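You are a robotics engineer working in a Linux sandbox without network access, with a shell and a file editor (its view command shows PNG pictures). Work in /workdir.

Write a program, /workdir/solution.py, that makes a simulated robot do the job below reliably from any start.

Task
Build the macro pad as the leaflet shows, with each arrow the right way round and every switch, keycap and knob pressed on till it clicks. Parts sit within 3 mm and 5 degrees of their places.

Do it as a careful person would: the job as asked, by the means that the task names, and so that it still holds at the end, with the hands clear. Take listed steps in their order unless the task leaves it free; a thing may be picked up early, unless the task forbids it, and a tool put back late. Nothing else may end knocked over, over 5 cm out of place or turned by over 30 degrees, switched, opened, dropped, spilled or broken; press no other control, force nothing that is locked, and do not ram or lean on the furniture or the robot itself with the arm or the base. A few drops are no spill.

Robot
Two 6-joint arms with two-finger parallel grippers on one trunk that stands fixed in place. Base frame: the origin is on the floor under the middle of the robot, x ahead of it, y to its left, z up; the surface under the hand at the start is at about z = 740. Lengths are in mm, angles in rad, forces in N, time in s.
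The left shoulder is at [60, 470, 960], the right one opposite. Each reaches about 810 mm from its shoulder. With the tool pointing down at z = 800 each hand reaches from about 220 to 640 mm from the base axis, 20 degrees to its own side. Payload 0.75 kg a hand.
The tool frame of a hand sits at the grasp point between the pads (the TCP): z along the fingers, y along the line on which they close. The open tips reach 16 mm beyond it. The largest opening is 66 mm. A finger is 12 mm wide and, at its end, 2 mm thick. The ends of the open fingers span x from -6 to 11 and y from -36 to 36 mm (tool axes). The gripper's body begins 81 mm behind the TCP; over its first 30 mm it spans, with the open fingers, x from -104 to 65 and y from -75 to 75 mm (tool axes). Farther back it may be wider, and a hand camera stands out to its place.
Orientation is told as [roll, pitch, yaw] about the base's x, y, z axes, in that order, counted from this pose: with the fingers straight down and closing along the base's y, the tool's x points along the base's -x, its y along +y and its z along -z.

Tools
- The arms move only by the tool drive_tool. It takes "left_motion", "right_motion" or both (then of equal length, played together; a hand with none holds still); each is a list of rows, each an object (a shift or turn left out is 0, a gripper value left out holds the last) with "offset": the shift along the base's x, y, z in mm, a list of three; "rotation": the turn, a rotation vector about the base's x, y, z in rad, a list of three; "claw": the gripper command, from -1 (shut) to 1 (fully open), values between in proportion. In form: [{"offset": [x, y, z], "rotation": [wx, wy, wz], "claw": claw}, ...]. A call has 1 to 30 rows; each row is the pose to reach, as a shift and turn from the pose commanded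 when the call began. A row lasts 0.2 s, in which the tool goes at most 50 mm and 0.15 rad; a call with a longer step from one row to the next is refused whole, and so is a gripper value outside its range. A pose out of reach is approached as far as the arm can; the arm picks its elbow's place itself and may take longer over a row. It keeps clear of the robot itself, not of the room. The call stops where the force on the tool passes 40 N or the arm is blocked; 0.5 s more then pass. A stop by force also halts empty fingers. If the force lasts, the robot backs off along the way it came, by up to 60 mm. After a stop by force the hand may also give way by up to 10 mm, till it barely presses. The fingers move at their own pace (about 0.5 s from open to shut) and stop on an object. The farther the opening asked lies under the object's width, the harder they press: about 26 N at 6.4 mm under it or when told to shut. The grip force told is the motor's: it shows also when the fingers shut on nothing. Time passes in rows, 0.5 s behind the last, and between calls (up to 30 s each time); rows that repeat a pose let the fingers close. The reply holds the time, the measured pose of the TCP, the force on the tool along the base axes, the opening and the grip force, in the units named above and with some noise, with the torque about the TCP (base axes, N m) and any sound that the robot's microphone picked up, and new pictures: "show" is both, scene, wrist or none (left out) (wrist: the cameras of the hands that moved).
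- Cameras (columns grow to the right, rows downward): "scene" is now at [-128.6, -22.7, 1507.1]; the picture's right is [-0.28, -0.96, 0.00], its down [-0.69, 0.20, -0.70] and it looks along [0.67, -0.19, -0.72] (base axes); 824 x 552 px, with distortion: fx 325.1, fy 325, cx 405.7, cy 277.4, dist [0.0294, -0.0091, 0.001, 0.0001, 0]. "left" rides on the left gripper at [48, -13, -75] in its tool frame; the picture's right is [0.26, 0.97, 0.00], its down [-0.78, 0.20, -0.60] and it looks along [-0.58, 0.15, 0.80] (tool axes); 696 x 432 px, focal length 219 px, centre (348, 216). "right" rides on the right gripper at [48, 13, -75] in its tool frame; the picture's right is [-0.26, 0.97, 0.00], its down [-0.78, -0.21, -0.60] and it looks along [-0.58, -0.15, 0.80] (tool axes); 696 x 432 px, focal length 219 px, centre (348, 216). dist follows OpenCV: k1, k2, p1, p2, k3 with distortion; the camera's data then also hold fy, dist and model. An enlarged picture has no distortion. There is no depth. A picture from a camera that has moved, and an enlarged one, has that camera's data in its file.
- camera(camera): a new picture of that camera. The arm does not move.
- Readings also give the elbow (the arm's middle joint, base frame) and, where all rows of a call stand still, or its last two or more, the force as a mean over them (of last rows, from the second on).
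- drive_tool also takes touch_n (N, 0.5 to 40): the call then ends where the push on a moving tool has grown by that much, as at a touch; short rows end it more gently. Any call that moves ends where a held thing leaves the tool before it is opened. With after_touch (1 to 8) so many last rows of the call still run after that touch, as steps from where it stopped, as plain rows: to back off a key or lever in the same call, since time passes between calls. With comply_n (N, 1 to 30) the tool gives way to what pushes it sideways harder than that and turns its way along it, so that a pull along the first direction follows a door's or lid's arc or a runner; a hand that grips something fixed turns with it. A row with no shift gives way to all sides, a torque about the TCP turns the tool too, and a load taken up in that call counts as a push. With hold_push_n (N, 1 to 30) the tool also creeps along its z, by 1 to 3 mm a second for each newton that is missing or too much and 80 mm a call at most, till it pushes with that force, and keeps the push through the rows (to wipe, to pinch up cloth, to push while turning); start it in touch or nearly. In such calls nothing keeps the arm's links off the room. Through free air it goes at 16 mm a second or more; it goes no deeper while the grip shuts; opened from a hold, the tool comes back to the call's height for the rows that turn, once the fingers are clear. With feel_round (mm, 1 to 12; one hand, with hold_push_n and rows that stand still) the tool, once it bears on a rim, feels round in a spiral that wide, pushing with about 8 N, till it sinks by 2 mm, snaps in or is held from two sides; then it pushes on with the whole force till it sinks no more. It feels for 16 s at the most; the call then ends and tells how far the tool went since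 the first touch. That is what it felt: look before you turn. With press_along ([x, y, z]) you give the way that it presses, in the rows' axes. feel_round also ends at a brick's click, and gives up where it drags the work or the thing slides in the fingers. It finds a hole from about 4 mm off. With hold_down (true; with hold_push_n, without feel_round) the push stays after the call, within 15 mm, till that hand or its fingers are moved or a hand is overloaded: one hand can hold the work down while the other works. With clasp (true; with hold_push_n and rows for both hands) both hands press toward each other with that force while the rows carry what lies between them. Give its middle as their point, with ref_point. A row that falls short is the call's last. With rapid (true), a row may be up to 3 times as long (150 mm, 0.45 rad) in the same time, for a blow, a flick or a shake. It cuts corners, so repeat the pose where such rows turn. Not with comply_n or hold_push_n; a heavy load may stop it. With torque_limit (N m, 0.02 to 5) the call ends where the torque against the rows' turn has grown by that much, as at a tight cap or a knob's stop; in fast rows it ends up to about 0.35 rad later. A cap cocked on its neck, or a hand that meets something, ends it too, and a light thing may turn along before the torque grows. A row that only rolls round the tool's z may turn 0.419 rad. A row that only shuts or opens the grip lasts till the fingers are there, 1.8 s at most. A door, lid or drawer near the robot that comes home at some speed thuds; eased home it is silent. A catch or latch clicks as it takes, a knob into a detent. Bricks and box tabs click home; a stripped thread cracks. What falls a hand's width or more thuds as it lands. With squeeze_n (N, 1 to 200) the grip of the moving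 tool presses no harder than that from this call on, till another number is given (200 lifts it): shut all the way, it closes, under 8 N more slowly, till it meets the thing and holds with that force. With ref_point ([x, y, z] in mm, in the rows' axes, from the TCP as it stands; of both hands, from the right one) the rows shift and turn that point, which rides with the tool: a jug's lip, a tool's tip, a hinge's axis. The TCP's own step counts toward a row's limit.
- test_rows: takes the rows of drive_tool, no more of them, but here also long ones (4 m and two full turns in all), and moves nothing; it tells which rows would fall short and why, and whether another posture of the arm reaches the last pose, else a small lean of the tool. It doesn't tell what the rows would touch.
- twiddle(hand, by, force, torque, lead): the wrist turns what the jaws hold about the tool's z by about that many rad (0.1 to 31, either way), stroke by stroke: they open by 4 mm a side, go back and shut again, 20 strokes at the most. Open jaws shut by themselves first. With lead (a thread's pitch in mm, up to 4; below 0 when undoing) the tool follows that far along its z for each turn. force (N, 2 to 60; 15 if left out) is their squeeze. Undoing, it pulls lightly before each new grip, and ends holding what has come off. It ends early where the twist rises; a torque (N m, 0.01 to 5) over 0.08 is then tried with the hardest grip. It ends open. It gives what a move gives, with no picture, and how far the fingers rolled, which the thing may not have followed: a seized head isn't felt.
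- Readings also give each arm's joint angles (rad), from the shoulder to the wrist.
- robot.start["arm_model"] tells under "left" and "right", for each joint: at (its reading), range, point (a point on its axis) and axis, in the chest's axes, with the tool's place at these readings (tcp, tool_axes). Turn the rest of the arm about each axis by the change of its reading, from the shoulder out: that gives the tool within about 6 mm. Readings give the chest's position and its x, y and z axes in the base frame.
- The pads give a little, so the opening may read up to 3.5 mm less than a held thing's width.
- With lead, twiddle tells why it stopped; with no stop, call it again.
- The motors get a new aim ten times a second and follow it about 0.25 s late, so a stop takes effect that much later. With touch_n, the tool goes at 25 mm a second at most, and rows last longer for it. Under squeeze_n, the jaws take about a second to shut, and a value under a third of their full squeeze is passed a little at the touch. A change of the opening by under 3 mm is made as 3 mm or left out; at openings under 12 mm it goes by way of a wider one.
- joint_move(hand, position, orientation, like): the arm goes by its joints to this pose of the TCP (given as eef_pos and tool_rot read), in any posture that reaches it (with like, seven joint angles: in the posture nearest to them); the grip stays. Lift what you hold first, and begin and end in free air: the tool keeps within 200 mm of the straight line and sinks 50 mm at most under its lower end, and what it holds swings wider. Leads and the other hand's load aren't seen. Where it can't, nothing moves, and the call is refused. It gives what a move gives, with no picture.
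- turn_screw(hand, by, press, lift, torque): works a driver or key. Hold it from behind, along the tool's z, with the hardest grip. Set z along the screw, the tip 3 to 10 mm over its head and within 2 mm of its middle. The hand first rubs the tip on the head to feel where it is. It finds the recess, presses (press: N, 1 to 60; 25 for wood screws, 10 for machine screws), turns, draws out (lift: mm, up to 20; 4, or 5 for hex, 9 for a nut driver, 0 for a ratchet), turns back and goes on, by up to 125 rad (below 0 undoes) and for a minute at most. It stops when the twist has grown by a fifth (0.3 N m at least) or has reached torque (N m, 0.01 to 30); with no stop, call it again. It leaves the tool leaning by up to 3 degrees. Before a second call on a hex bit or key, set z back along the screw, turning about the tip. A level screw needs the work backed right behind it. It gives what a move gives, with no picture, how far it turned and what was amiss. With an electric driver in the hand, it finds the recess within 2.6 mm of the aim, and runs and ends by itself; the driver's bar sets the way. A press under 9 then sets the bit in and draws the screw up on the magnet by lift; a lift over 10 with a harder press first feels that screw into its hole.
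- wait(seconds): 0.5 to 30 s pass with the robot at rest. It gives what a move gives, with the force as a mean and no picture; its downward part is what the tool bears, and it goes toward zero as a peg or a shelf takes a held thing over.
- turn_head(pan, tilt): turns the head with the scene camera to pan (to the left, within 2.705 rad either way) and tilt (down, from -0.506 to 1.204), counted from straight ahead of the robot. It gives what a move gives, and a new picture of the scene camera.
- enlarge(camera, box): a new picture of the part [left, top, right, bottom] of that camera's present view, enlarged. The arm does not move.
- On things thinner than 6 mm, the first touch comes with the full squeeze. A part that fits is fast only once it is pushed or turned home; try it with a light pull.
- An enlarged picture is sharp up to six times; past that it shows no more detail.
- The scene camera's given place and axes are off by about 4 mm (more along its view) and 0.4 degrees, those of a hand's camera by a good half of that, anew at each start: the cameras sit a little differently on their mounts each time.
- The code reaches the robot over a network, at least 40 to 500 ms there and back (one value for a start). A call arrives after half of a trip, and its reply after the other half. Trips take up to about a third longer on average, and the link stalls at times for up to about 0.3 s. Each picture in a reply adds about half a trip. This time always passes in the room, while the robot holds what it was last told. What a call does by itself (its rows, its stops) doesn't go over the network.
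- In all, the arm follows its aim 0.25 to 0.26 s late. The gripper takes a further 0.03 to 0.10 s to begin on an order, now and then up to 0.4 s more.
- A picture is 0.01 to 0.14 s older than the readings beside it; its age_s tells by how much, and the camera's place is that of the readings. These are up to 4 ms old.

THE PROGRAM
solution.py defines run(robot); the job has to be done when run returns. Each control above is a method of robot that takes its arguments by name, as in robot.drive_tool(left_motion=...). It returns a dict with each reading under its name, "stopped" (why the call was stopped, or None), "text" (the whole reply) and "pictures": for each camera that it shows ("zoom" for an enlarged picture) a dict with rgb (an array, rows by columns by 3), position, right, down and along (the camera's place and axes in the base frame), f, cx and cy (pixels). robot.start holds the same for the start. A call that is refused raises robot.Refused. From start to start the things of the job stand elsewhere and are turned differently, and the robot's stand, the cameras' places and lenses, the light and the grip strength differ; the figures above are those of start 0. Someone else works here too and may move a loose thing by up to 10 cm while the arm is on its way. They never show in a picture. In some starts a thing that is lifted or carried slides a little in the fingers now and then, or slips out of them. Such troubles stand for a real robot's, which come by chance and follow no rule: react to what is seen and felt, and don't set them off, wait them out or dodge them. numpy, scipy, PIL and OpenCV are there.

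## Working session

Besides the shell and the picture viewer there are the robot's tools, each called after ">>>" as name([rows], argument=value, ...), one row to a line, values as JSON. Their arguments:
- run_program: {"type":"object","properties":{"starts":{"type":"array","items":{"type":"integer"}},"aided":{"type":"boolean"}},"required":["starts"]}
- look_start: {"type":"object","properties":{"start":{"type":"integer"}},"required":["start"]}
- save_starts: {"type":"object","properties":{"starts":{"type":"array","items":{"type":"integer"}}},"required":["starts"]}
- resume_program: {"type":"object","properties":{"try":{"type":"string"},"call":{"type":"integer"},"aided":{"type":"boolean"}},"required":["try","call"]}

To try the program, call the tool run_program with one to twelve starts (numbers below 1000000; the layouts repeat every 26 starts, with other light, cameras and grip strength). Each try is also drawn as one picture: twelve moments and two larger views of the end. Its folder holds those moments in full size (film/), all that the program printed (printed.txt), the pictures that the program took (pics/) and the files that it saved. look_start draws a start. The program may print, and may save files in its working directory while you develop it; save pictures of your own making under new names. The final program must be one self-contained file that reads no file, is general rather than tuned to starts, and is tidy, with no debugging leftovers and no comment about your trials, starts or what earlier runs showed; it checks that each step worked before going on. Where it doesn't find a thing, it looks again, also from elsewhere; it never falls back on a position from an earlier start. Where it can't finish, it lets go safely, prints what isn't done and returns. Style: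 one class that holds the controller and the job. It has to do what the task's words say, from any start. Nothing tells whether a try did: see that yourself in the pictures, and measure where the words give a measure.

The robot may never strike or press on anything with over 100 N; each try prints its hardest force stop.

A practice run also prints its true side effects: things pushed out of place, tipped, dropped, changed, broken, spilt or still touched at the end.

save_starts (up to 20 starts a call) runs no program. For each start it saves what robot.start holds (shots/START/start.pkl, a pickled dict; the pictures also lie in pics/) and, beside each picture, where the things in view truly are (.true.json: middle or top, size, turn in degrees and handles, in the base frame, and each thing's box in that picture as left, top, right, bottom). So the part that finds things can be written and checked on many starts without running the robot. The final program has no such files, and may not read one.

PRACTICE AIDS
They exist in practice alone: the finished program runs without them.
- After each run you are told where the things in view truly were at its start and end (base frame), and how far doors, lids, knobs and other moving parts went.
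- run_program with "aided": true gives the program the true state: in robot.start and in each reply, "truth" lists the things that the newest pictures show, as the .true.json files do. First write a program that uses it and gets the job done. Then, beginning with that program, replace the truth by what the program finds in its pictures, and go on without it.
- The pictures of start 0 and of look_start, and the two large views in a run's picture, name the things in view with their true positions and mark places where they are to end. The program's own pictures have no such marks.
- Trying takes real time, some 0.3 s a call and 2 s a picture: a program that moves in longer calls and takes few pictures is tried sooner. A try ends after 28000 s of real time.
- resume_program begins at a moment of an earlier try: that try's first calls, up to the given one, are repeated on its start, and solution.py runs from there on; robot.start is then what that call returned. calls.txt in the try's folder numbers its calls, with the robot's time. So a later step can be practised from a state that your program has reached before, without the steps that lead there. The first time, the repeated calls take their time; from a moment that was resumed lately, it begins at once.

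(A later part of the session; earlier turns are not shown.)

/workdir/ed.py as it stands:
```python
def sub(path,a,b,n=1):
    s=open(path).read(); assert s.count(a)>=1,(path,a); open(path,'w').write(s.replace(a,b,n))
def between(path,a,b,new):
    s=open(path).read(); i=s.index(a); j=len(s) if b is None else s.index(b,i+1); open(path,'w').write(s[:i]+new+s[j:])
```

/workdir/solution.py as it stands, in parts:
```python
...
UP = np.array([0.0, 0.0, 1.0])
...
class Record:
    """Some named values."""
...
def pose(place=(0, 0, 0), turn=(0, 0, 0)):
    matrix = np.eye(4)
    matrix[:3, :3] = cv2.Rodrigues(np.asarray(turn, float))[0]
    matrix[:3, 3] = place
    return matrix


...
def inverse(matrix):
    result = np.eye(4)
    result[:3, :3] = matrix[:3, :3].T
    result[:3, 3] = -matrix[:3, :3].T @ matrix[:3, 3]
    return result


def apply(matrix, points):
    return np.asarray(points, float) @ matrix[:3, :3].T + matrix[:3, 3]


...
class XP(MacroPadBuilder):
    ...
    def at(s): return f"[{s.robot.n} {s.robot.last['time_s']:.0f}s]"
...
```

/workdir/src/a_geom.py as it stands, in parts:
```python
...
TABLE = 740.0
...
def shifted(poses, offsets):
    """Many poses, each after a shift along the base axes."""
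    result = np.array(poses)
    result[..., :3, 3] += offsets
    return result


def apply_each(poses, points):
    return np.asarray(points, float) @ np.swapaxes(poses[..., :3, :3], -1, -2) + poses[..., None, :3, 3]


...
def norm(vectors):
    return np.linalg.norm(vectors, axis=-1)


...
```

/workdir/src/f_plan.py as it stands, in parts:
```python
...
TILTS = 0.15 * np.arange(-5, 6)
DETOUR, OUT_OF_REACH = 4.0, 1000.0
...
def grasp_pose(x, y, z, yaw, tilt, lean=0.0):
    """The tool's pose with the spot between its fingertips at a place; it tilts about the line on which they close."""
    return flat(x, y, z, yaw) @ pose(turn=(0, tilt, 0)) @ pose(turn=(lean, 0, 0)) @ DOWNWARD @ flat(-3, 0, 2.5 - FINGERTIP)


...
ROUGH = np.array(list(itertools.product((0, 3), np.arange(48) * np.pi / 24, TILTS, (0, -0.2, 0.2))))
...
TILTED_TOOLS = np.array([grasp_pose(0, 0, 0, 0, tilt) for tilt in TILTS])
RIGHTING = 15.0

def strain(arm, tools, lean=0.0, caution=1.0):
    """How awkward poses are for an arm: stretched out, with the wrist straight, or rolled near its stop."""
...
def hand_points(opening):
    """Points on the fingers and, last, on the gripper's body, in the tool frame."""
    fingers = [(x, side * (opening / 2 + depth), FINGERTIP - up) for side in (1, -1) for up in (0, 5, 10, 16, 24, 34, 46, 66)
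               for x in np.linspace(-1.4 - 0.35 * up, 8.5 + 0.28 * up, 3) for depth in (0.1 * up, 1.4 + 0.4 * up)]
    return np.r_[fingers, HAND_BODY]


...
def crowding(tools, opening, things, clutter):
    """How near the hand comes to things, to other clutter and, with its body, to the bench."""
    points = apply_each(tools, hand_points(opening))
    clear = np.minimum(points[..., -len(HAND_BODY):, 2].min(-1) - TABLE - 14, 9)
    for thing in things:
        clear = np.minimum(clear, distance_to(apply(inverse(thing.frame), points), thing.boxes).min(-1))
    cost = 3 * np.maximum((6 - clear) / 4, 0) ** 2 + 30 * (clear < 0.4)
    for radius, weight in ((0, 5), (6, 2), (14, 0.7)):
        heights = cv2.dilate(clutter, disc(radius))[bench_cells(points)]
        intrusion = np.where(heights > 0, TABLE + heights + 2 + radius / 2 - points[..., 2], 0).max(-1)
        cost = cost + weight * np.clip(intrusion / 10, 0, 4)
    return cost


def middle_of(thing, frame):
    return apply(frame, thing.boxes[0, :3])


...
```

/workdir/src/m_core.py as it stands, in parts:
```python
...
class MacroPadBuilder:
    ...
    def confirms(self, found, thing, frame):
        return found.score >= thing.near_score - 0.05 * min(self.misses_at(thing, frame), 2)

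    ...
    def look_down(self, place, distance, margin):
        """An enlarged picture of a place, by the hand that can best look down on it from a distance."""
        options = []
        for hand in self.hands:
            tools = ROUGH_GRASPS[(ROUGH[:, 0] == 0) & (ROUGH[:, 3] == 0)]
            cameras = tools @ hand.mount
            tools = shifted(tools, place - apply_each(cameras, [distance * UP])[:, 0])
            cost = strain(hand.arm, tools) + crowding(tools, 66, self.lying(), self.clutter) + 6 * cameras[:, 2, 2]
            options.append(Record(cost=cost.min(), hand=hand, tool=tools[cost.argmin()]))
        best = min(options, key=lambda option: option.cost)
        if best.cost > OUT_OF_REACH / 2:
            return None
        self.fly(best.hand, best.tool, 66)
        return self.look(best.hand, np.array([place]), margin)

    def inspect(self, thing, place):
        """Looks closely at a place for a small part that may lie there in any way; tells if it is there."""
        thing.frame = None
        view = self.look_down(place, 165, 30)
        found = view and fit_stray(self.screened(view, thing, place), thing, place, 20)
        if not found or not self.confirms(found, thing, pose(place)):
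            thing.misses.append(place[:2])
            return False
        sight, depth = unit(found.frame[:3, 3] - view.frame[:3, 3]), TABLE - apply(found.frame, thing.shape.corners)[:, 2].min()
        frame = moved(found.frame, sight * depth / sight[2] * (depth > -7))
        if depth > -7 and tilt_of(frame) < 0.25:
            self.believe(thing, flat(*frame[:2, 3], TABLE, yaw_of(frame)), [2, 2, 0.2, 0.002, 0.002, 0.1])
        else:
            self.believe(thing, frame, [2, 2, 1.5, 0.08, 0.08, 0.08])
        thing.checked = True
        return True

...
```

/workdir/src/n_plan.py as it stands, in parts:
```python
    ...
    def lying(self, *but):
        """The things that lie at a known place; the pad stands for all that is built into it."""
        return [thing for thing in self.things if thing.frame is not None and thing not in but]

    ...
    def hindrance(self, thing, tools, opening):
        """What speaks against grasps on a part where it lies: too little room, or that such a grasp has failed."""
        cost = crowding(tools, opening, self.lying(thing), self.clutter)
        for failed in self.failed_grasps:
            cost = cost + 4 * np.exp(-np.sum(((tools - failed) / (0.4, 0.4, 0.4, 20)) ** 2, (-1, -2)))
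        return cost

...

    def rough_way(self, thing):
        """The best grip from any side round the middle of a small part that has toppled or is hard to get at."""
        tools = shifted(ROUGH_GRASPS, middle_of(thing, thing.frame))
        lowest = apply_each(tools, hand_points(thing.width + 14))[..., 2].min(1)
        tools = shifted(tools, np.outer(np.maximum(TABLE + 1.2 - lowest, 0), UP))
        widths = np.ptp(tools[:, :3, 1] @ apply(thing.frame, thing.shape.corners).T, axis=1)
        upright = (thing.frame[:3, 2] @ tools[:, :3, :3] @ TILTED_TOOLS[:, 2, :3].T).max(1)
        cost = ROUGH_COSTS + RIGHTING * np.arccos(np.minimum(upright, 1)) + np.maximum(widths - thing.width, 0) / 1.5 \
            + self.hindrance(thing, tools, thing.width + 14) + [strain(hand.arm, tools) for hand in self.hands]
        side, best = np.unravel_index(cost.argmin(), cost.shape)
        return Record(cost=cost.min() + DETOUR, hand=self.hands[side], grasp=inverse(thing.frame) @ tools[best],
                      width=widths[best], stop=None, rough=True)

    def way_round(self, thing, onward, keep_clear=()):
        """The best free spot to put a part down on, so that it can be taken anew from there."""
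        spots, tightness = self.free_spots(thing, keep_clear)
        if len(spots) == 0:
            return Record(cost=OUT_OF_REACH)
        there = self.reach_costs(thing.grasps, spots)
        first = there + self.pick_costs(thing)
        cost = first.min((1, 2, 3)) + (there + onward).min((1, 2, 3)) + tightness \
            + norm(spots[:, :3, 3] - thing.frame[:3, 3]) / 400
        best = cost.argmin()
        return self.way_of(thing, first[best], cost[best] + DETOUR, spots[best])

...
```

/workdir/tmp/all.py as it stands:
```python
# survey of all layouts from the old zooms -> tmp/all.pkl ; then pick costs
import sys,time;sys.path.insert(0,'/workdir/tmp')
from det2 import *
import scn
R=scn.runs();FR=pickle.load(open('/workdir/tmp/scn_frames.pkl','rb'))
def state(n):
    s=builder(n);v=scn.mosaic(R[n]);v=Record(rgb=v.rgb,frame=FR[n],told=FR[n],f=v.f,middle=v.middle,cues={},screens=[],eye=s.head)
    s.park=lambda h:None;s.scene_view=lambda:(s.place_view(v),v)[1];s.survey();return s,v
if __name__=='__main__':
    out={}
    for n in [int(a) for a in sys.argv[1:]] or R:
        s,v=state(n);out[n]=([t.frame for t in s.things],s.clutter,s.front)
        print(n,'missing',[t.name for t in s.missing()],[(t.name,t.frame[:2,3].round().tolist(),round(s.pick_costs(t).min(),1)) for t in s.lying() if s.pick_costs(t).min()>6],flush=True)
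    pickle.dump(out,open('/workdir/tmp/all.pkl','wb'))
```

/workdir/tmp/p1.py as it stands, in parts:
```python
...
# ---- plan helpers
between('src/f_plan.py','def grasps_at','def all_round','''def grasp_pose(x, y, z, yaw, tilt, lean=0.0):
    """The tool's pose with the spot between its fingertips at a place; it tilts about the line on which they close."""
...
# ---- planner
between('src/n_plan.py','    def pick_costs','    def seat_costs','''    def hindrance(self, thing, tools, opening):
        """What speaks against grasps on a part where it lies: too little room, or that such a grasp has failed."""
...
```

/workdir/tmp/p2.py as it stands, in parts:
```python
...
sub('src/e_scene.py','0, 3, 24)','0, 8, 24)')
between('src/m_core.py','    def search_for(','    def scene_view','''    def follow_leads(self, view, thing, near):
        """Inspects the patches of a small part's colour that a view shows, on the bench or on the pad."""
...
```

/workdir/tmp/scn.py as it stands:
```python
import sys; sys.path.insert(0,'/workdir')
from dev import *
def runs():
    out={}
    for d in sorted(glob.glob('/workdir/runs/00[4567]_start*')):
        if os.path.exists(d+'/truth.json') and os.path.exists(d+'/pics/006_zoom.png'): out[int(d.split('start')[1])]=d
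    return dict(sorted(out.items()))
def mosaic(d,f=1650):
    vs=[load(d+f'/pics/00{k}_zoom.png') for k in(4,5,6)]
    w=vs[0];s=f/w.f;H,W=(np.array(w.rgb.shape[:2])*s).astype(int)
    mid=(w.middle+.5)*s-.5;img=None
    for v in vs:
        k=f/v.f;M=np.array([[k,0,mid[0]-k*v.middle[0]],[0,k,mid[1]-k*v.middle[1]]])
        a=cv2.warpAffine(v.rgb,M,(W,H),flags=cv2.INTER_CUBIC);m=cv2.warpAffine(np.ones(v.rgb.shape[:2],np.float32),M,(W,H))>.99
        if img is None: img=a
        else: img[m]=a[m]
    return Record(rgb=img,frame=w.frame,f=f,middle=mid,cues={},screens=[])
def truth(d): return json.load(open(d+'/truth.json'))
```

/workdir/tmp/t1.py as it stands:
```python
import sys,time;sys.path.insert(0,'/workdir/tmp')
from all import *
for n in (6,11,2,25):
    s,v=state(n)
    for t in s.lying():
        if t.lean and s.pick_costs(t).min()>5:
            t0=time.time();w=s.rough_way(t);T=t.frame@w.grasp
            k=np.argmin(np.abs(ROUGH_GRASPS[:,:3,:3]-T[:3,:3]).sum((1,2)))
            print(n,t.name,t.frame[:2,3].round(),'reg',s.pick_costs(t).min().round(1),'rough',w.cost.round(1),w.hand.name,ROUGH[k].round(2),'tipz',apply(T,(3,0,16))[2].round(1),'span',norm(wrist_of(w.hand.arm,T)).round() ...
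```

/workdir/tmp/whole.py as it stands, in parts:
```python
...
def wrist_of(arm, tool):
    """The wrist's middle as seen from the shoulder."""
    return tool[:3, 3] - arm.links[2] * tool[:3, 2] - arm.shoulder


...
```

View /workdir/tmp/m.png

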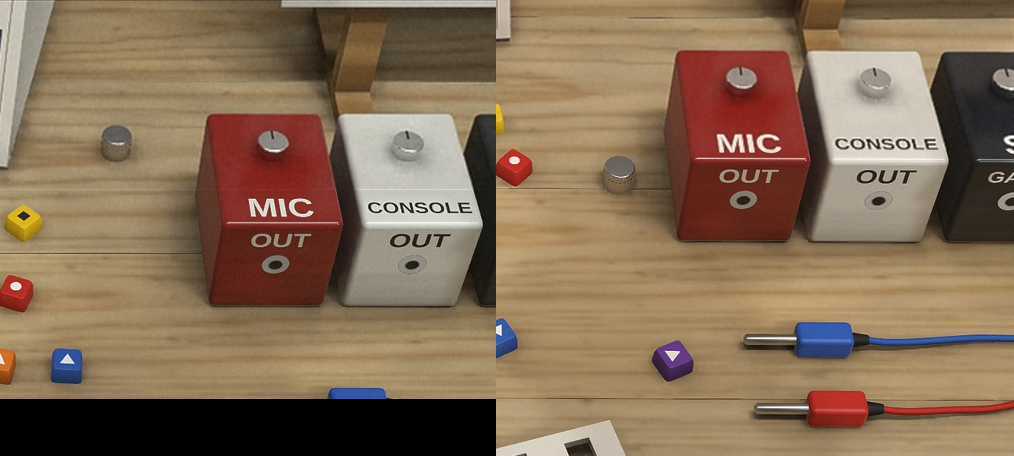

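```bash
cd /workdir; cat > tmp/t3.py <<'E'
import sys,time;sys.path.insert(0,'/workdir/tmp')
from all import *
s,v=state(6);t=s.things[-1];h=s.hands[1]
# measure box from picture: top-face corners
P=np.array(list(itertools.product((0,3,6),np.arange(96)*np.pi/48,np.arange(-9,10)*0.1,(0,-0.1,0.1,-0.2,0.2,-.3,.3))))
tools=shifted(np.array([grasp_pose(0,0,*p) for p in P]),middle_of(t,t.frame))
st=strain(h.arm,tools);ok=st<100;P,tools,st=P[ok],tools[ok],st[ok]
for H in (62,72):
  box=np.array([[570,-190,TABLE+H/2,47,35,H/2,0],[570,-265,TABLE+H/2,47,35,H/2,0],[590,-190,TABLE+36,9,9,36,9]])
  pts=apply_each(tools,hand_points(30));d=np.abs(pts[...,None,:]-box[:,:3])-box[:,3:6]
  cl=np.where(d.max(-1)<0,d.max(-1),norm(np.maximum(d,0))).min((1,2))
  cr=crowding(tools,30,s.lying(t),s.clutter)
  print('H',H)
  for hi in (0,3,6):
    for i in np.argsort(-(cl-st)+1000*(P[:,0]!=hi))[:3]: print(P[i].round(2),'clear',cl[i].round(1),'strain',st[i].round(1),'span',norm(wrist_of(h.arm,tools[i])).round(),'crowd',cr[i].round(1))
  i=np.argmin(norm(P-(3,0,-.7,0)));print(P[i],cl[i],cr[i]);i=np.argmin(cr+st);print('min crowd',P[i],cl[i],cr[i],st[i])
E
python3 tmp/t3.py; grep -B3 -A3 "!! .*force" runs/037_start32/log.txt | cut -c1-150 | head -24;  grep "take silver" runs/037_start32/log.txt
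```

```text
H 62
[0.  3.4 0.8 0.3] clear 5.6 strain 4.6 span 587.0 crowd 104.4
[ 0.    0.33 -0.8  -0.3 ] clear 3.4 strain 3.7 span 583.0 crowd 18.1
[ 0.    0.07 -0.8  -0.1 ] clear 3.5 strain 4.0 span 585.0 crowd 13.7
[ 3.    0.33 -0.8  -0.3 ] clear 6.1 strain 3.7 span 582.0 crowd 16.1
[3.   3.27 0.8  0.2 ] clear 7.1 strain 4.8 span 588.0 crowd 67.8
[ 3.    0.26 -0.9  -0.3 ] clear 5.3 strain 3.4 span 580.0 crowd 54.9
[ 6.    0.26 -0.8  -0.3 ] clear 10.1 strain 4.6 span 590.0 crowd 5.0
[ 6.   0.2 -0.9 -0.3] clear 8.3 strain 4.5 span 588.0 crowd 14.0
[6.   3.27 0.8  0.2 ] clear 7.9 strain 4.7 span 588.0 crowd 54.2
[ 3.   0.  -0.7  0. ] 0.3700333025123949 15.870148860253913
min crowd [ 6.     0.262 -0.8   -0.3  ] 10.062569315377573 4.997324074586123 4.639002462353078
H 72
[ 0.    0.33 -0.8  -0.3 ] clear 1.4 strain 3.7 span 583.0 crowd 18.1
[ 0.    0.39 -0.7  -0.3 ] clear 1.9 strain 4.4 span 589.0 crowd 12.4
[ 0.    0.46 -0.7  -0.3 ] clear 0.5 strain 3.6 span 582.0 crowd 26.4
[ 3.    0.39 -0.7  -0.3 ] clear 3.8 strain 4.4 span 588.0 crowd 10.3
[ 3.    0.33 -0.8  -0.3 ] clear 1.4 strain 3.7 span 582.0 crowd 16.1
[ 3.   0.2 -0.8 -0.2] clear 1.4 strain 3.9 span 584.0 crowd 13.8
[ 6.    0.26 -0.8  -0.3 ] clear 6.7 strain 4.6 span 590.0 crowd 5.0
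[ 6.    0.26 -0.7  -0.2 ] clear 4.5 strain 4.6 span 590.0 crowd 9.6
[ 6.    0.39 -0.7  -0.3 ] clear 3.8 strain 4.4 span 588.0 crowd 8.4
[ 3.   0.  -0.7  0. ] -0.6327561477213521 15.870148860253913
min crowd [ 6.     0.262 -0.8   -0.3  ] 6.730917093785763 4.997324074586123 4.639002462353078
      drv 934 [ 2.7  2.8  8.6  0.4 -1.1  0.3] F [ 0.3 -0.1  6.2] o 37.1
      drv 935 [ 3.   2.5  7.5  0.2 -0.8  0.3] F [-0.3  0.3  7.9] o 36.7
      drv 936 [ 7.7 -3.5  6.5  0.5 -1.3 -0.2] F [6.  2.4 9.8] o 17.6
   !! 937 stopped in row 4 (right hand): the force on the tool passed its limit at 46 N (the readings are from after the stop); the commanded pose is 
      drv 937 [0. 0. 0. 0. 0. 0.] F [ 7.   4.3 -3.7] o 17.6
[937 1774s] MISHAP stopped in row 4 (right hand): the force on the tool passed its limit at 46 N (the readings are from after the stop); the commanded
[937 1774s] RECOVER
   !! 938 stopped in row 5 (right hand): the force on the tool passed its limit at 43 N (the readings are from after the stop); the commanded pose is 
      drv 938 [0. 0. 0. 0. 0. 0.] F [ 8.2  4.8 -3.4] o 17.6
[938 1776s] MISHAP stopped in row 5 (right hand): the force on the tool passed its limit at 43 N (the readings are from after the stop); the commanded
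[938 1776s] RECOVER
   !! 939 stopped in row 4 (right hand): the force on the tool passed its limit at 40 N (the readings are from after the stop); the commanded pose is 
      drv 939 [0. 0. 0. 0. 0. 0.] F [4.8 2.3 0.1] o 17.6
[939 1777s] MISHAP stopped in row 4 (right hand): the force on the tool passed its limit at 40 N (the readings are from after the stop); the commanded
[939 1777s] RECOVER
[871 1650s] take silver right 0 -0.75 cost 31.7 at [ 657. -104.  740.] 0 tilt 0 stop None
[891 1684s] take silver right 8 0.75 cost 29.8 at [ 657. -104.  740.] 0 tilt 0 stop None
[911 1722s] take silver right 0 -0.75 cost 30.5 at [ 657. -104.  740.] -1 tilt 0 stop None
[926 1746s] take silver right 1 -0.6 cost 34.7 at [ 657. -104.  740.] 1 tilt 0 stop None
[995 1873s] take silver right 12 -0.3 cost 4.0 at [404. -49. 740.] 98 tilt 0 stop None
[1070 2008s] take silver right 12 -0.3 cost 4.7 at [420. -49. 740.] 144 tilt 0 stop None
```

```bash
cd /workdir; sed -n '/^\[871 /,/^\[950 /p' runs/037_start32/log.txt | grep -v "adopt\|   fit" | cut -c1-130 | awk 'NR<22 || NR>48' | head -50; grep -n "^93[5-9]\|^94[0-2]" runs/037_start32/calls.txt | cut -c1-330; grep errors runs/037_start32/log.txt
```

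```text
[871 1650s] take silver right 0 -0.75 cost 31.7 at [ 657. -104.  740.] 0 tilt 0 stop None
      drv 873 [ 1.2  0.7 -0.1 -0.  -0.3  0.1] F [ 2.9 -0.4  0.7] o 23.0
      drv 874 [ 1.1  0.6  0.9 -0.  -0.1  0.1] F [-2.  -2.2  0.5] o 37.1
      drv 876 [ 1.1  1.6  3.3  0.5 -0.3 -0.1] F [1.1 0.6 1.2] o 37.1
      drv 877 [ 0.3  0.5  1.1 -0.1 -0.2  0.5] F [-0.1 -0.4  1. ] o 37.1
      drv 878 [ 2.1  4.  10.6 -0.6 -0.9  1.3] F [-4.5 -3.2  7.4] o 37.1
      drv 879 [ 1.3  4.3 10.6 -0.8 -1.1  1.2] F [-10.7  -5.4  15.8] o 37.1
      drv 880 [-1.   3.9 10.  -0.8 -0.9  1.1] F [-12.9  -5.4  18.9] o 37.1
      drv 881 [ 0.3  4.1 11.   0.  -0.8  0.8] F [-11.1  -4.9  16.4] o 37.1
[881 1676s] MISHAP the hand does not get to its place
[881 1676s] RECOVER
      drv 882 [  1.3  -6.3 -10.7   0.4   0.9  -0.9] F [ 4.1  3.4 -2.7] o 36.7
      drv 884 [ 3.5 -0.4 -2.   0.6  0.4 -1.4] F [1.5 0.8 0.7] o 37.1
[891 1684s] survey missing []
[891 1684s] take silver right 8 0.75 cost 29.8 at [ 657. -104.  740.] 0 tilt 0 stop None
      drv 893 [ 2.6 -1.2 -2.2  0.7  0.2 -0.9] F [-1.9 -2.8  2. ] o 29.9
      drv 895 [ 2.4  0.4  2.2  0.7 -0.7 -0.1] F [-1.2  1.6  4. ] o 29.9
      drv 896 [ 0.8  0.4  0.7  0.1 -0.1  0.2] F [-1.6  2.1  3.4] o 29.9
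      drv 897 [ 3.7  3.6 15.2 -0.5 -1.2  1.1] F [-10.8  -4.   15.8] o 29.9
      drv 898 [ 3.3  3.8 14.9 -0.7 -1.2  1.3] F [-12.2  -6.5  20.2] o 29.9
      drv 899 [ 3.3  4.3 15.  -0.5 -1.1  1.4] F [-12.4  -6.5  20.7] o 29.9
   !! 937 stopped in row 4 (right hand): the force on the tool passed its limit at 46 N (the readings are from after the stop); th
      drv 937 [0. 0. 0. 0. 0. 0.] F [ 7.   4.3 -3.7] o 17.6
[937 1774s] MISHAP stopped in row 4 (right hand): the force on the tool passed its limit at 46 N (the readings are from after the 
[937 1774s] RECOVER
   !! 938 stopped in row 5 (right hand): the force on the tool passed its limit at 43 N (the readings are from after the stop); th
      drv 938 [0. 0. 0. 0. 0. 0.] F [ 8.2  4.8 -3.4] o 17.6
[938 1776s] MISHAP stopped in row 5 (right hand): the force on the tool passed its limit at 43 N (the readings are from after the 
[938 1776s] RECOVER
   !! 939 stopped in row 4 (right hand): the force on the tool passed its limit at 40 N (the readings are from after the stop); th
      drv 939 [0. 0. 0. 0. 0. 0.] F [4.8 2.3 0.1] o 17.6
[939 1777s] MISHAP stopped in row 4 (right hand): the force on the tool passed its limit at 40 N (the readings are from after the 
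[939 1777s] RECOVER
      drv 940 [ 6.3  2.9 12.5  0.5 -0.5 -0.6] F [ 5.1  3.5 -1.8] o 17.6
      drv 942 [ 1.  -1.6  0.4  0.1 -0.2 -0. ] F [1.5 0.5 0.8] o 17.6
[949 1786s] survey missing []
      drv 951 [-1.7 -1.1  0.4  0.1  0.1  0.2] F [1.1 0.9 0.3] o 17.6
    load [-1.7  0.2 -0.7  0.6 -0.8 -0.3] 
[953 1796s] feel silver span 531 q [ 0.83  0.9   1.19  0.72  0.78 -1.28] tilt 0.61 ()
      rel 954 [  0.1  -0.1  13.7  -5.7 -16.4   0.2] F [-1.1 -1.3  0.6] o 17.6
      rel 955 [ -1.    0.6  14.3  -5.5 -16.4   0. ] F [-1.8 -1.4  0.6] o 17.6
      rel 956 [ -2.1   0.9  12.9  -5.6 -16.2  -0.1] F [-1.6 -1.6  2. ] o 17.6
      rel 957 [ -6.2  -1.4   5.4  -6.5 -15.8   0.9] F [2.7 2.5 6.5] o 17.6
      rel 958 [ -2.2  -2.5   6.2  -5.7 -15.7  -0.6] F [-1.8 -4.8 -0.4] o 17.6
      rel 959 [-1.7 -2.3  6.1 -0.8  0.3  0.3] F [-2.8 -1.5  3.8] o 17.6
      rel 960 [-1.3 -2.4  6.  -0.2 -0.2  0.1] F [-0.4 -0.9  7.7] o 17.6
      rel 961 [-1.4 -2.   6.3 -0.2 -0.3  0.1] F [ 3.6  4.1 -2.7] o 17.6
      rel 962 [-3.8 -1.  16.9 -0.1 -0.1  0.2] F [ 4.   3.9 -2.8] o 17.6
      drv 963 [-2.2 -1.  -1.1 -0.2  0.1  0.2] F [-0.7 -0.5  0.5] o 17.6
    load [ -6.1  -0.    1.7   0.8 -19.3  -0.2] SLID
935:935 1771.8 s drive_tool
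936:936 1773.1 s drive_tool
937:937 1774.5 s drive_tool
938:938 1776.0 s drive_tool
939:939 1777.3 s drive_tool
940:940 1778.7 s drive_tool
941:941 1779.6 s joint_move
942:942 1784.8 s drive_tool
   errors [-1.1  0.2  0.2  2.4 -0.7  0.9  0.  -0. ] 0.1
   errors [-0.1 -0.   0.3 -0.7 -0.8 -2.8 -0.1 -0.1] -0.1
```

```bash
cd /workdir; cat > tmp/p3.py <<'E'
import sys;sys.path.insert(0,'/workdir')
from ed import *
between('src/f_plan.py','ROUGH = ','RIGHTING','''SLANTS = np.array(list(itertools.product(np.arange(48) * np.pi / 24, TILTS, (0, -0.15, 0.15, -0.3, 0.3))))
SLANTED_TOOLS = np.array([grasp_pose(0, 0, 0, *slant) for slant in SLANTS])
TILTED_TOOLS = np.array([grasp_pose(0, 0, 0, 0, tilt) for tilt in TILTS])
''')
sub('src/f_plan.py','((0, 5), (6, 2), (14, 0.7))','((0, 8), (6, 2), (14, 0.7))')
sub('src/m_core.py','ROUGH_GRASPS[(ROUGH[:, 0] == 0) & (ROUGH[:, 3] == 0)]','SLANTED_TOOLS[SLANTS[:, 2] == 0]')
between('src/n_plan.py','    def rough_way(','    def way_round','''    def rough_way(self, thing):
        """The best grip from any side on the middle or the top of a small part that has toppled or is hard to get at."""
        widths = np.ptp(SLANTED_TOOLS[:, :3, 1] @ apply(thing.frame, thing.shape.corners).T, axis=1)
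        upright = (thing.frame[:3, 2] @ SLANTED_TOOLS[:, :3, :3] @ TILTED_TOOLS[:, 2, :3].T).max(1)
        slant_costs = norm(SLANTS[:, 1:] / (0.55, 0.22)) ** 2 + np.maximum(widths - thing.width, 0) / 1.5 \\
            + RIGHTING * np.arccos(np.minimum(upright + 0.02, 1))
        tips = apply_each(SLANTED_TOOLS, hand_points(thing.width + 14))[..., 2].min(1)
        middle, ways = middle_of(thing, thing.frame), []
        for share in (0, 0.35, 0.7):
            lifts = np.maximum(share * thing.boxes[0, 2], TABLE + 1.2 - middle[2] - tips)
            tools = shifted(SLANTED_TOOLS, middle + np.outer(lifts, UP))
            costs = np.array([strain(hand.arm, tools) for hand in self.hands]) + slant_costs + 3 * share
            near = costs.min(0) < costs.min() + 40
            costs[:, near] += self.hindrance(thing, tools[near], thing.width + 14)
            side, best = np.unravel_index((costs + OUT_OF_REACH * ~near).argmin(), costs.shape)
            ways.append(Record(cost=costs[side, best] + DETOUR, hand=self.hands[side], width=widths[best],
                               grasp=inverse(thing.frame) @ tools[best], stop=None, rough=True))
        return min(ways, key=lambda way: way.cost)

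''')
sub('src/m_core.py','''        if not found or not self.confirms(found, thing, pose(place)):
''','''        if not found or not self.confirms(found, thing, pose(place)) or found.frame[2, 3] > TABLE + 60:
''')
E
python3 tmp/p3.py; sed -i 's/k=np.argmin(np.abs(ROUGH_GRASPS/k=np.argmin(np.abs(SLANTED_TOOLS/; s/ROUGH\[k\]/SLANTS[k]/' tmp/t1.py; python3 tmp/t1.py; ./mk.sh; cat e19.py >> solution.py; python3 -m py_compile solution.py
```

```text
6 silver [ 655. -106.] reg 30.3 rough 28.6 right [3.27 0.75 0.15] tipz 751.4 span 587.0 w 20.5 0.1
11 red [578. -57.] reg 5.4 rough 7.6 right [ 0.92 -0.45 -0.15] tipz 745.9 span 569.0 w 18.6 0.2
11 yellow [621. -42.] reg 1000.0 rough 10.7 right [ 0.   -0.75  0.15] tipz 746.9 span 580.0 w 19.4 0.1
11 silver [ 569. -121.] reg 12.8 rough 12.1 right [2.62 0.75 0.  ] tipz 745.9 span 572.0 w 18.9 0.4
2 silver [626. -22.] reg 7.7 rough 10.4 right [ 0.92 -0.75  0.  ] tipz 745.9 span 586.0 w 19.0 0.1
25 red [598. -15.] reg 7.7 rough 10.2 right [ 0.13 -0.75  0.15] tipz 746.9 span 573.0 w 19.1 0.1
25 yellow [610. -61.] reg 9.7 rough 9.4 right [ 0.52 -0.6  -0.15] tipz 746.5 span 576.0 w 19.3 0.1
```

>>> run_program(starts=[7,9,10,14,15,16], aided=true)

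```text
start 7: the program ran to its end; ended at 577 s after 239 calls; force stops 0; side effects: none; picture: runs/038_start7/film.png
truly, at the start (base frame, mm): macro pad case middle [470.0, 109.0, 750.0], turned 170.0 degrees; keypad circuit board middle [338.0, 306.0, 749.0], turned 147.0 degrees; switch plate middle [328.0, 60.0, 756.0], turned -87.0 degrees; key switch middle [462.0, 190.0, 748.0], turned -84.0 degrees; red keycap middle [521.0, -12.0, 746.0], turned -81.0 degrees; key switch middle [382.0, 211.0, 748.0], turned -127.0 degrees; orange keycap middle [471.0, -13.0, 746.0], turned -30.0 degrees; key switch middle [438.0, 283.0, 748.0], turned -110.0 degrees; yellow keycap middle [415.0, -25.0, 746.0], turned -67.0 degrees; key switch middle [579.0, 239.0, 748.0], turned -78.0 degrees; green keycap middle [459.0, 29.0, 746.0], turned 129.0 degrees; key switch middle [488.0, 275.0, 748.0], turned -121.0 degrees; blue keycap middle [512.0, -97.0, 746.0], turned -91.0 degrees; key switch middle [478.0, 237.0, 748.0], turned -80.0 degrees; purple keycap middle [366.0, -108.0, 746.0], turned 160.0 degrees; gold knob middle [567.0, 296.0, 748.0], turned -112.0 degrees
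truly, at the end (base frame, mm): macro pad case middle [470.0, 109.0, 750.0], turned 170.0 degrees; keypad circuit board middle [338.0, 306.0, 749.0], turned 147.0 degrees; switch plate middle [328.0, 60.0, 756.0], turned -87.0 degrees; key switch middle [421.0, 164.0, 747.0], turned 150.0 degrees; red keycap middle [420.0, 238.0, 746.0], turned 93.0 degrees; key switch middle [379.0, 209.0, 748.0], turned -133.0 degrees; orange keycap middle [471.0, -13.0, 746.0], turned -30.0 degrees; key switch middle [438.0, 283.0, 748.0], turned -110.0 degrees; yellow keycap middle [415.0, -25.0, 746.0], turned -67.0 degrees; key switch middle [579.0, 239.0, 748.0], turned -78.0 degrees; green keycap middle [459.0, 29.0, 746.0], turned 129.0 degrees; key switch middle [488.0, 275.0, 748.0], turned -121.0 degrees; blue keycap middle [512.0, -97.0, 746.0], turned -91.0 degrees; key switch middle [479.0, 316.0, 747.0], turned 15.0 degrees; purple keycap middle [366.0, -108.0, 746.0], turned 160.0 degrees; gold knob middle [539.0, 282.0, 748.0], turned -151.0 degrees
Not built in: board, plate, switch, switch, switch, switch, switch, switch, orange, blue, red, green, yellow, purple, gold, silver
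 real 644

start 9: the program ran to its end; ended at 604 s after 268 calls; force stops 0; side effects: none; picture: runs/038_start9/film.png
truly, at the start (base frame, mm): macro pad case middle [521.0, -11.0, 750.0], turned 76.0 degrees; keypad circuit board middle [366.0, 130.0, 762.0], turned -26.0 degrees; switch plate middle [330.0, -85.0, 756.0], turned -90.0 degrees; red keycap middle [418.0, -52.0, 746.0], turned -71.0 degrees; key switch middle [378.0, 92.0, 748.0], turned -93.0 degrees; orange keycap middle [477.0, -134.0, 746.0], turned -162.0 degrees; key switch middle [430.0, 142.0, 748.0], turned -92.0 degrees; yellow keycap middle [476.0, -222.0, 746.0], turned 152.0 degrees; key switch middle [428.0, 92.0, 748.0], turned -92.0 degrees; green keycap middle [384.0, 34.0, 746.0], turned 142.0 degrees; key switch middle [596.0, 184.0, 748.0], turned -97.0 degrees; blue keycap middle [523.0, -164.0, 746.0], turned -73.0 degrees; key switch middle [541.0, 151.0, 748.0], turned -55.0 degrees; purple keycap middle [322.0, -200.0, 746.0], turned -121.0 degrees; gold knob middle [586.0, 107.0, 748.0], turned 170.0 degrees; silver knob middle [626.0, -147.0, 748.0], turned -97.0 degrees
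truly, at the end (base frame, mm): macro pad case middle [521.0, -11.0, 750.0], turned 76.0 degrees; keypad circuit board middle [366.0, 130.0, 762.0], turned -26.0 degrees; switch plate middle [330.0, -85.0, 756.0], turned -90.0 degrees; red keycap middle [415.0, -168.0, 746.0], turned 111.0 degrees; key switch middle [378.0, 92.0, 748.0], turned -93.0 degrees; orange keycap middle [477.0, -134.0, 746.0], turned -162.0 degrees; key switch middle [430.0, 142.0, 748.0], turned -92.0 degrees; yellow keycap middle [476.0, -222.0, 746.0], turned 152.0 degrees; key switch middle [428.0, 92.0, 748.0], turned -92.0 degrees; green keycap middle [384.0, 34.0, 746.0], turned 142.0 degrees; key switch middle [384.0, 231.0, 748.0], turned -39.0 degrees; blue keycap middle [523.0, -164.0, 746.0], turned -73.0 degrees; key switch middle [505.0, 205.0, 748.0], turned 49.0 degrees; purple keycap middle [322.0, -200.0, 746.0], turned -121.0 degrees; gold knob middle [433.0, 192.0, 748.0], turned 136.0 degrees; silver knob middle [626.0, -147.0, 748.0], turned -97.0 degrees
Not built in: board, plate, switch, switch, switch, switch, switch, switch, orange, blue, red, green, yellow, purple, gold, silver
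 real 660

start 10: the program ran to its end; ended at 479 s after 225 calls; force stops 0; side effects: none; picture: runs/038_start10/film.png
truly, at the start (base frame, mm): macro pad case middle [460.0, 56.0, 750.0], turned -85.0 degrees; keypad circuit board middle [586.0, 59.0, 749.0], turned -104.0 degrees; switch plate middle [297.0, -69.0, 756.0], turned -96.0 degrees; key switch middle [410.0, 241.0, 748.0], turned -128.0 degrees; red keycap middle [520.0, -107.0, 746.0], turned -96.0 degrees; key switch middle [329.0, 50.0, 748.0], turned -96.0 degrees; orange keycap middle [473.0, -72.0, 746.0], turned 39.0 degrees; key switch middle [412.0, 180.0, 748.0], turned -95.0 degrees; yellow keycap middle [448.0, -179.0, 746.0], turned 1.0 degrees; key switch middle [469.0, 225.0, 748.0], turned -103.0 degrees; green keycap middle [385.0, -82.0, 746.0], turned -8.0 degrees; key switch middle [539.0, 224.0, 748.0], turned -104.0 degrees; blue keycap middle [510.0, -150.0, 746.0], turned -47.0 degrees; key switch middle [545.0, 172.0, 748.0], turned -87.0 degrees; purple keycap middle [458.0, -130.0, 746.0], turned -94.0 degrees; gold knob middle [593.0, 190.0, 748.0], turned 55.0 degrees
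truly, at the end (base frame, mm): macro pad case middle [460.0, 56.0, 750.0], turned -85.0 degrees; keypad circuit board middle [586.0, 59.0, 749.0], turned -104.0 degrees; switch plate middle [296.0, -71.0, 756.0], turned -96.0 degrees; key switch middle [410.0, 241.0, 748.0], turned -128.0 degrees; red keycap middle [386.0, -156.0, 746.0], turned 73.0 degrees; key switch middle [400.0, -110.0, 747.0], turned -15.0 degrees; orange keycap middle [473.0, -72.0, 746.0], turned 39.0 degrees; key switch middle [412.0, 180.0, 748.0], turned -95.0 degrees; yellow keycap middle [448.0, -179.0, 746.0], turned 1.0 degrees; key switch middle [469.0, 225.0, 748.0], turned -103.0 degrees; green keycap middle [385.0, -82.0, 746.0], turned -8.0 degrees; key switch middle [539.0, 224.0, 748.0], turned -104.0 degrees; blue keycap middle [510.0, -150.0, 746.0], turned -47.0 degrees; key switch middle [483.0, 190.0, 748.0], turned -88.0 degrees; purple keycap middle [458.0, -130.0, 746.0], turned -94.0 degrees; gold knob middle [392.0, 143.0, 748.0], turned 161.0 degrees
Not built in: board, plate, switch, switch, switch, switch, switch, switch, orange, blue, red, green, yellow, purple, gold, silver
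 real 540

start 14: the program ran to its end; ended at 631 s after 292 calls; force stops 0; side effects: none; picture: runs/038_start14/film.png
truly, at the start (base frame, mm): macro pad case middle [461.0, -18.0, 750.0], turned -84.0 degrees; keypad circuit board middle [578.0, -54.0, 749.0], turned 119.0 degrees; switch plate middle [309.0, -46.0, 756.0], turned -107.0 degrees; key switch middle [275.0, 133.0, 748.0], turned -58.0 degrees; red keycap middle [542.0, -102.0, 746.0], turned -97.0 degrees; key switch middle [408.0, 152.0, 748.0], turned -125.0 degrees; orange keycap middle [473.0, -161.0, 746.0], turned -41.0 degrees; key switch middle [490.0, 79.0, 748.0], turned -94.0 degrees; yellow keycap middle [512.0, -224.0, 746.0], turned 78.0 degrees; key switch middle [384.0, 76.0, 748.0], turned -97.0 degrees; green keycap middle [392.0, -161.0, 746.0], turned -123.0 degrees; key switch middle [401.0, 202.0, 748.0], turned -64.0 degrees; blue keycap middle [465.0, -242.0, 746.0], turned -73.0 degrees; key switch middle [524.0, 133.0, 748.0], turned -116.0 degrees; purple keycap middle [289.0, -197.0, 746.0], turned -106.0 degrees; gold knob middle [589.0, 126.0, 748.0], turned -29.0 degrees
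truly, at the end (base frame, mm): macro pad case middle [461.0, -18.0, 750.0], turned -84.0 degrees; keypad circuit board middle [578.0, -54.0, 749.0], turned 119.0 degrees; switch plate middle [309.0, -46.0, 756.0], turned -107.0 degrees; key switch middle [431.0, 319.0, 750.0], turned 123.0 degrees; red keycap middle [373.0, -105.0, 749.0], turned -144.0 degrees; key switch middle [408.0, 152.0, 748.0], turned -125.0 degrees; orange keycap middle [427.0, -199.0, 746.0], turned 109.0 degrees; key switch middle [490.0, 79.0, 748.0], turned -94.0 degrees; yellow keycap middle [512.0, -224.0, 746.0], turned 78.0 degrees; key switch middle [384.0, 76.0, 748.0], turned -97.0 degrees; green keycap middle [392.0, -161.0, 746.0], turned -123.0 degrees; key switch middle [481.0, 210.0, 748.0], turned 142.0 degrees; blue keycap middle [465.0, -242.0, 746.0], turned -73.0 degrees; key switch middle [524.0, 133.0, 748.0], turned -116.0 degrees; purple keycap middle [289.0, -197.0, 746.0], turned -106.0 degrees; gold knob middle [427.0, 214.0, 749.0], turned 160.0 degrees
Not built in: board, plate, switch, switch, switch, switch, switch, switch, orange, blue, red, green, yellow, purple, gold, silver
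 real 724

start 15: the program ran to its end; ended at 666 s after 292 calls; force stops 0; side effects: none; picture: runs/038_start15/film.png
truly, at the start (base frame, mm): macro pad case middle [443.0, 32.0, 750.0], turned 89.0 degrees; keypad circuit board middle [294.0, 167.0, 757.0], turned 95.0 degrees; switch plate middle [312.0, -114.0, 756.0], turned -103.0 degrees; key switch middle [400.0, 200.0, 748.0], turned -81.0 degrees; red keycap middle [471.0, -191.0, 746.0], turned 2.0 degrees; key switch middle [409.0, 147.0, 748.0], turned -56.0 degrees; orange keycap middle [370.0, 26.0, 746.0], turned 71.0 degrees; key switch middle [444.0, 205.0, 748.0], turned -100.0 degrees; yellow keycap middle [490.0, -95.0, 746.0], turned -156.0 degrees; key switch middle [541.0, 87.0, 748.0], turned -87.0 degrees; green keycap middle [408.0, -74.0, 746.0], turned 170.0 degrees; key switch middle [545.0, 181.0, 748.0], turned -101.0 degrees; blue keycap middle [573.0, -177.0, 746.0], turned -119.0 degrees; key switch middle [546.0, 144.0, 748.0], turned -76.0 degrees; purple keycap middle [384.0, -189.0, 746.0], turned 174.0 degrees; gold knob middle [586.0, 198.0, 748.0], turned 64.0 degrees
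truly, at the end (base frame, mm): macro pad case middle [443.0, 32.0, 750.0], turned 89.0 degrees; keypad circuit board middle [326.0, 203.0, 749.0], turned 95.0 degrees; switch plate middle [312.0, -114.0, 756.0], turned -103.0 degrees; key switch middle [400.0, 200.0, 748.0], turned -81.0 degrees; red keycap middle [434.0, -199.0, 746.0], turned 55.0 degrees; key switch middle [441.0, 151.0, 748.0], turned -57.0 degrees; orange keycap middle [370.0, 26.0, 746.0], turned 71.0 degrees; key switch middle [444.0, 205.0, 748.0], turned -100.0 degrees; yellow keycap middle [490.0, -95.0, 746.0], turned -156.0 degrees; key switch middle [411.0, 251.0, 748.0], turned 7.0 degrees; green keycap middle [408.0, -74.0, 746.0], turned 170.0 degrees; key switch middle [545.0, 181.0, 748.0], turned -101.0 degrees; blue keycap middle [573.0, -177.0, 746.0], turned -119.0 degrees; key switch middle [546.0, 144.0, 748.0], turned -76.0 degrees; purple keycap middle [384.0, -189.0, 746.0], turned 174.0 degrees; gold knob middle [366.0, 111.0, 748.0], turned 91.0 degrees
Not built in: board, plate, switch, switch, switch, switch, switch, switch, orange, blue, red, green, yellow, purple, gold, silver
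 real 711

start 16: the program ran to its end; ended at 455 s after 207 calls; force stops 0; side effects: none; picture: runs/038_start16/film.png
truly, at the start (base frame, mm): macro pad case middle [528.0, -6.0, 750.0], turned 4.0 degrees; keypad circuit board middle [565.0, 82.0, 749.0], turned -177.0 degrees; switch plate middle [315.0, -53.0, 756.0], turned -113.0 degrees; key switch middle [454.0, 72.0, 748.0], turned -127.0 degrees; red keycap middle [499.0, -83.0, 746.0], turned -24.0 degrees; key switch middle [420.0, 34.0, 748.0], turned -110.0 degrees; orange keycap middle [554.0, -156.0, 746.0], turned 180.0 degrees; key switch middle [476.0, 217.0, 748.0], turned -64.0 degrees; yellow keycap middle [451.0, -145.0, 746.0], turned -95.0 degrees; key switch middle [390.0, 138.0, 748.0], turned -95.0 degrees; green keycap middle [445.0, -97.0, 746.0], turned -111.0 degrees; key switch middle [469.0, 144.0, 748.0], turned -59.0 degrees; blue keycap middle [387.0, -192.0, 746.0], turned 96.0 degrees; key switch middle [520.0, 180.0, 748.0], turned -102.0 degrees; purple keycap middle [512.0, -182.0, 746.0], turned 137.0 degrees; gold knob middle [611.0, 125.0, 748.0], turned 4.0 degrees
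truly, at the end (base frame, mm): macro pad case middle [528.0, -6.0, 750.0], turned 4.0 degrees; keypad circuit board middle [565.0, 82.0, 749.0], turned -177.0 degrees; switch plate middle [315.0, -53.0, 756.0], turned -113.0 degrees; key switch middle [454.0, 72.0, 748.0], turned -127.0 degrees; red keycap middle [383.0, -137.0, 746.0], turned 165.0 degrees; key switch middle [420.0, 34.0, 748.0], turned -110.0 degrees; orange keycap middle [554.0, -156.0, 746.0], turned 180.0 degrees; key switch middle [476.0, 217.0, 748.0], turned -64.0 degrees; yellow keycap middle [451.0, -145.0, 746.0], turned -95.0 degrees; key switch middle [390.0, 138.0, 748.0], turned -95.0 degrees; green keycap middle [445.0, -97.0, 746.0], turned -111.0 degrees; key switch middle [378.0, 225.0, 748.0], turned 0.0 degrees; blue keycap middle [387.0, -192.0, 746.0], turned 96.0 degrees; key switch middle [520.0, 180.0, 748.0], turned -102.0 degrees; purple keycap middle [512.0, -182.0, 746.0], turned 137.0 degrees; gold knob middle [433.0, 181.0, 748.0], turned 85.0 degrees
Not built in: board, plate, switch, switch, switch, switch, switch, switch, orange, blue, red, green, yellow, purple, gold, silver
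 real 496
```

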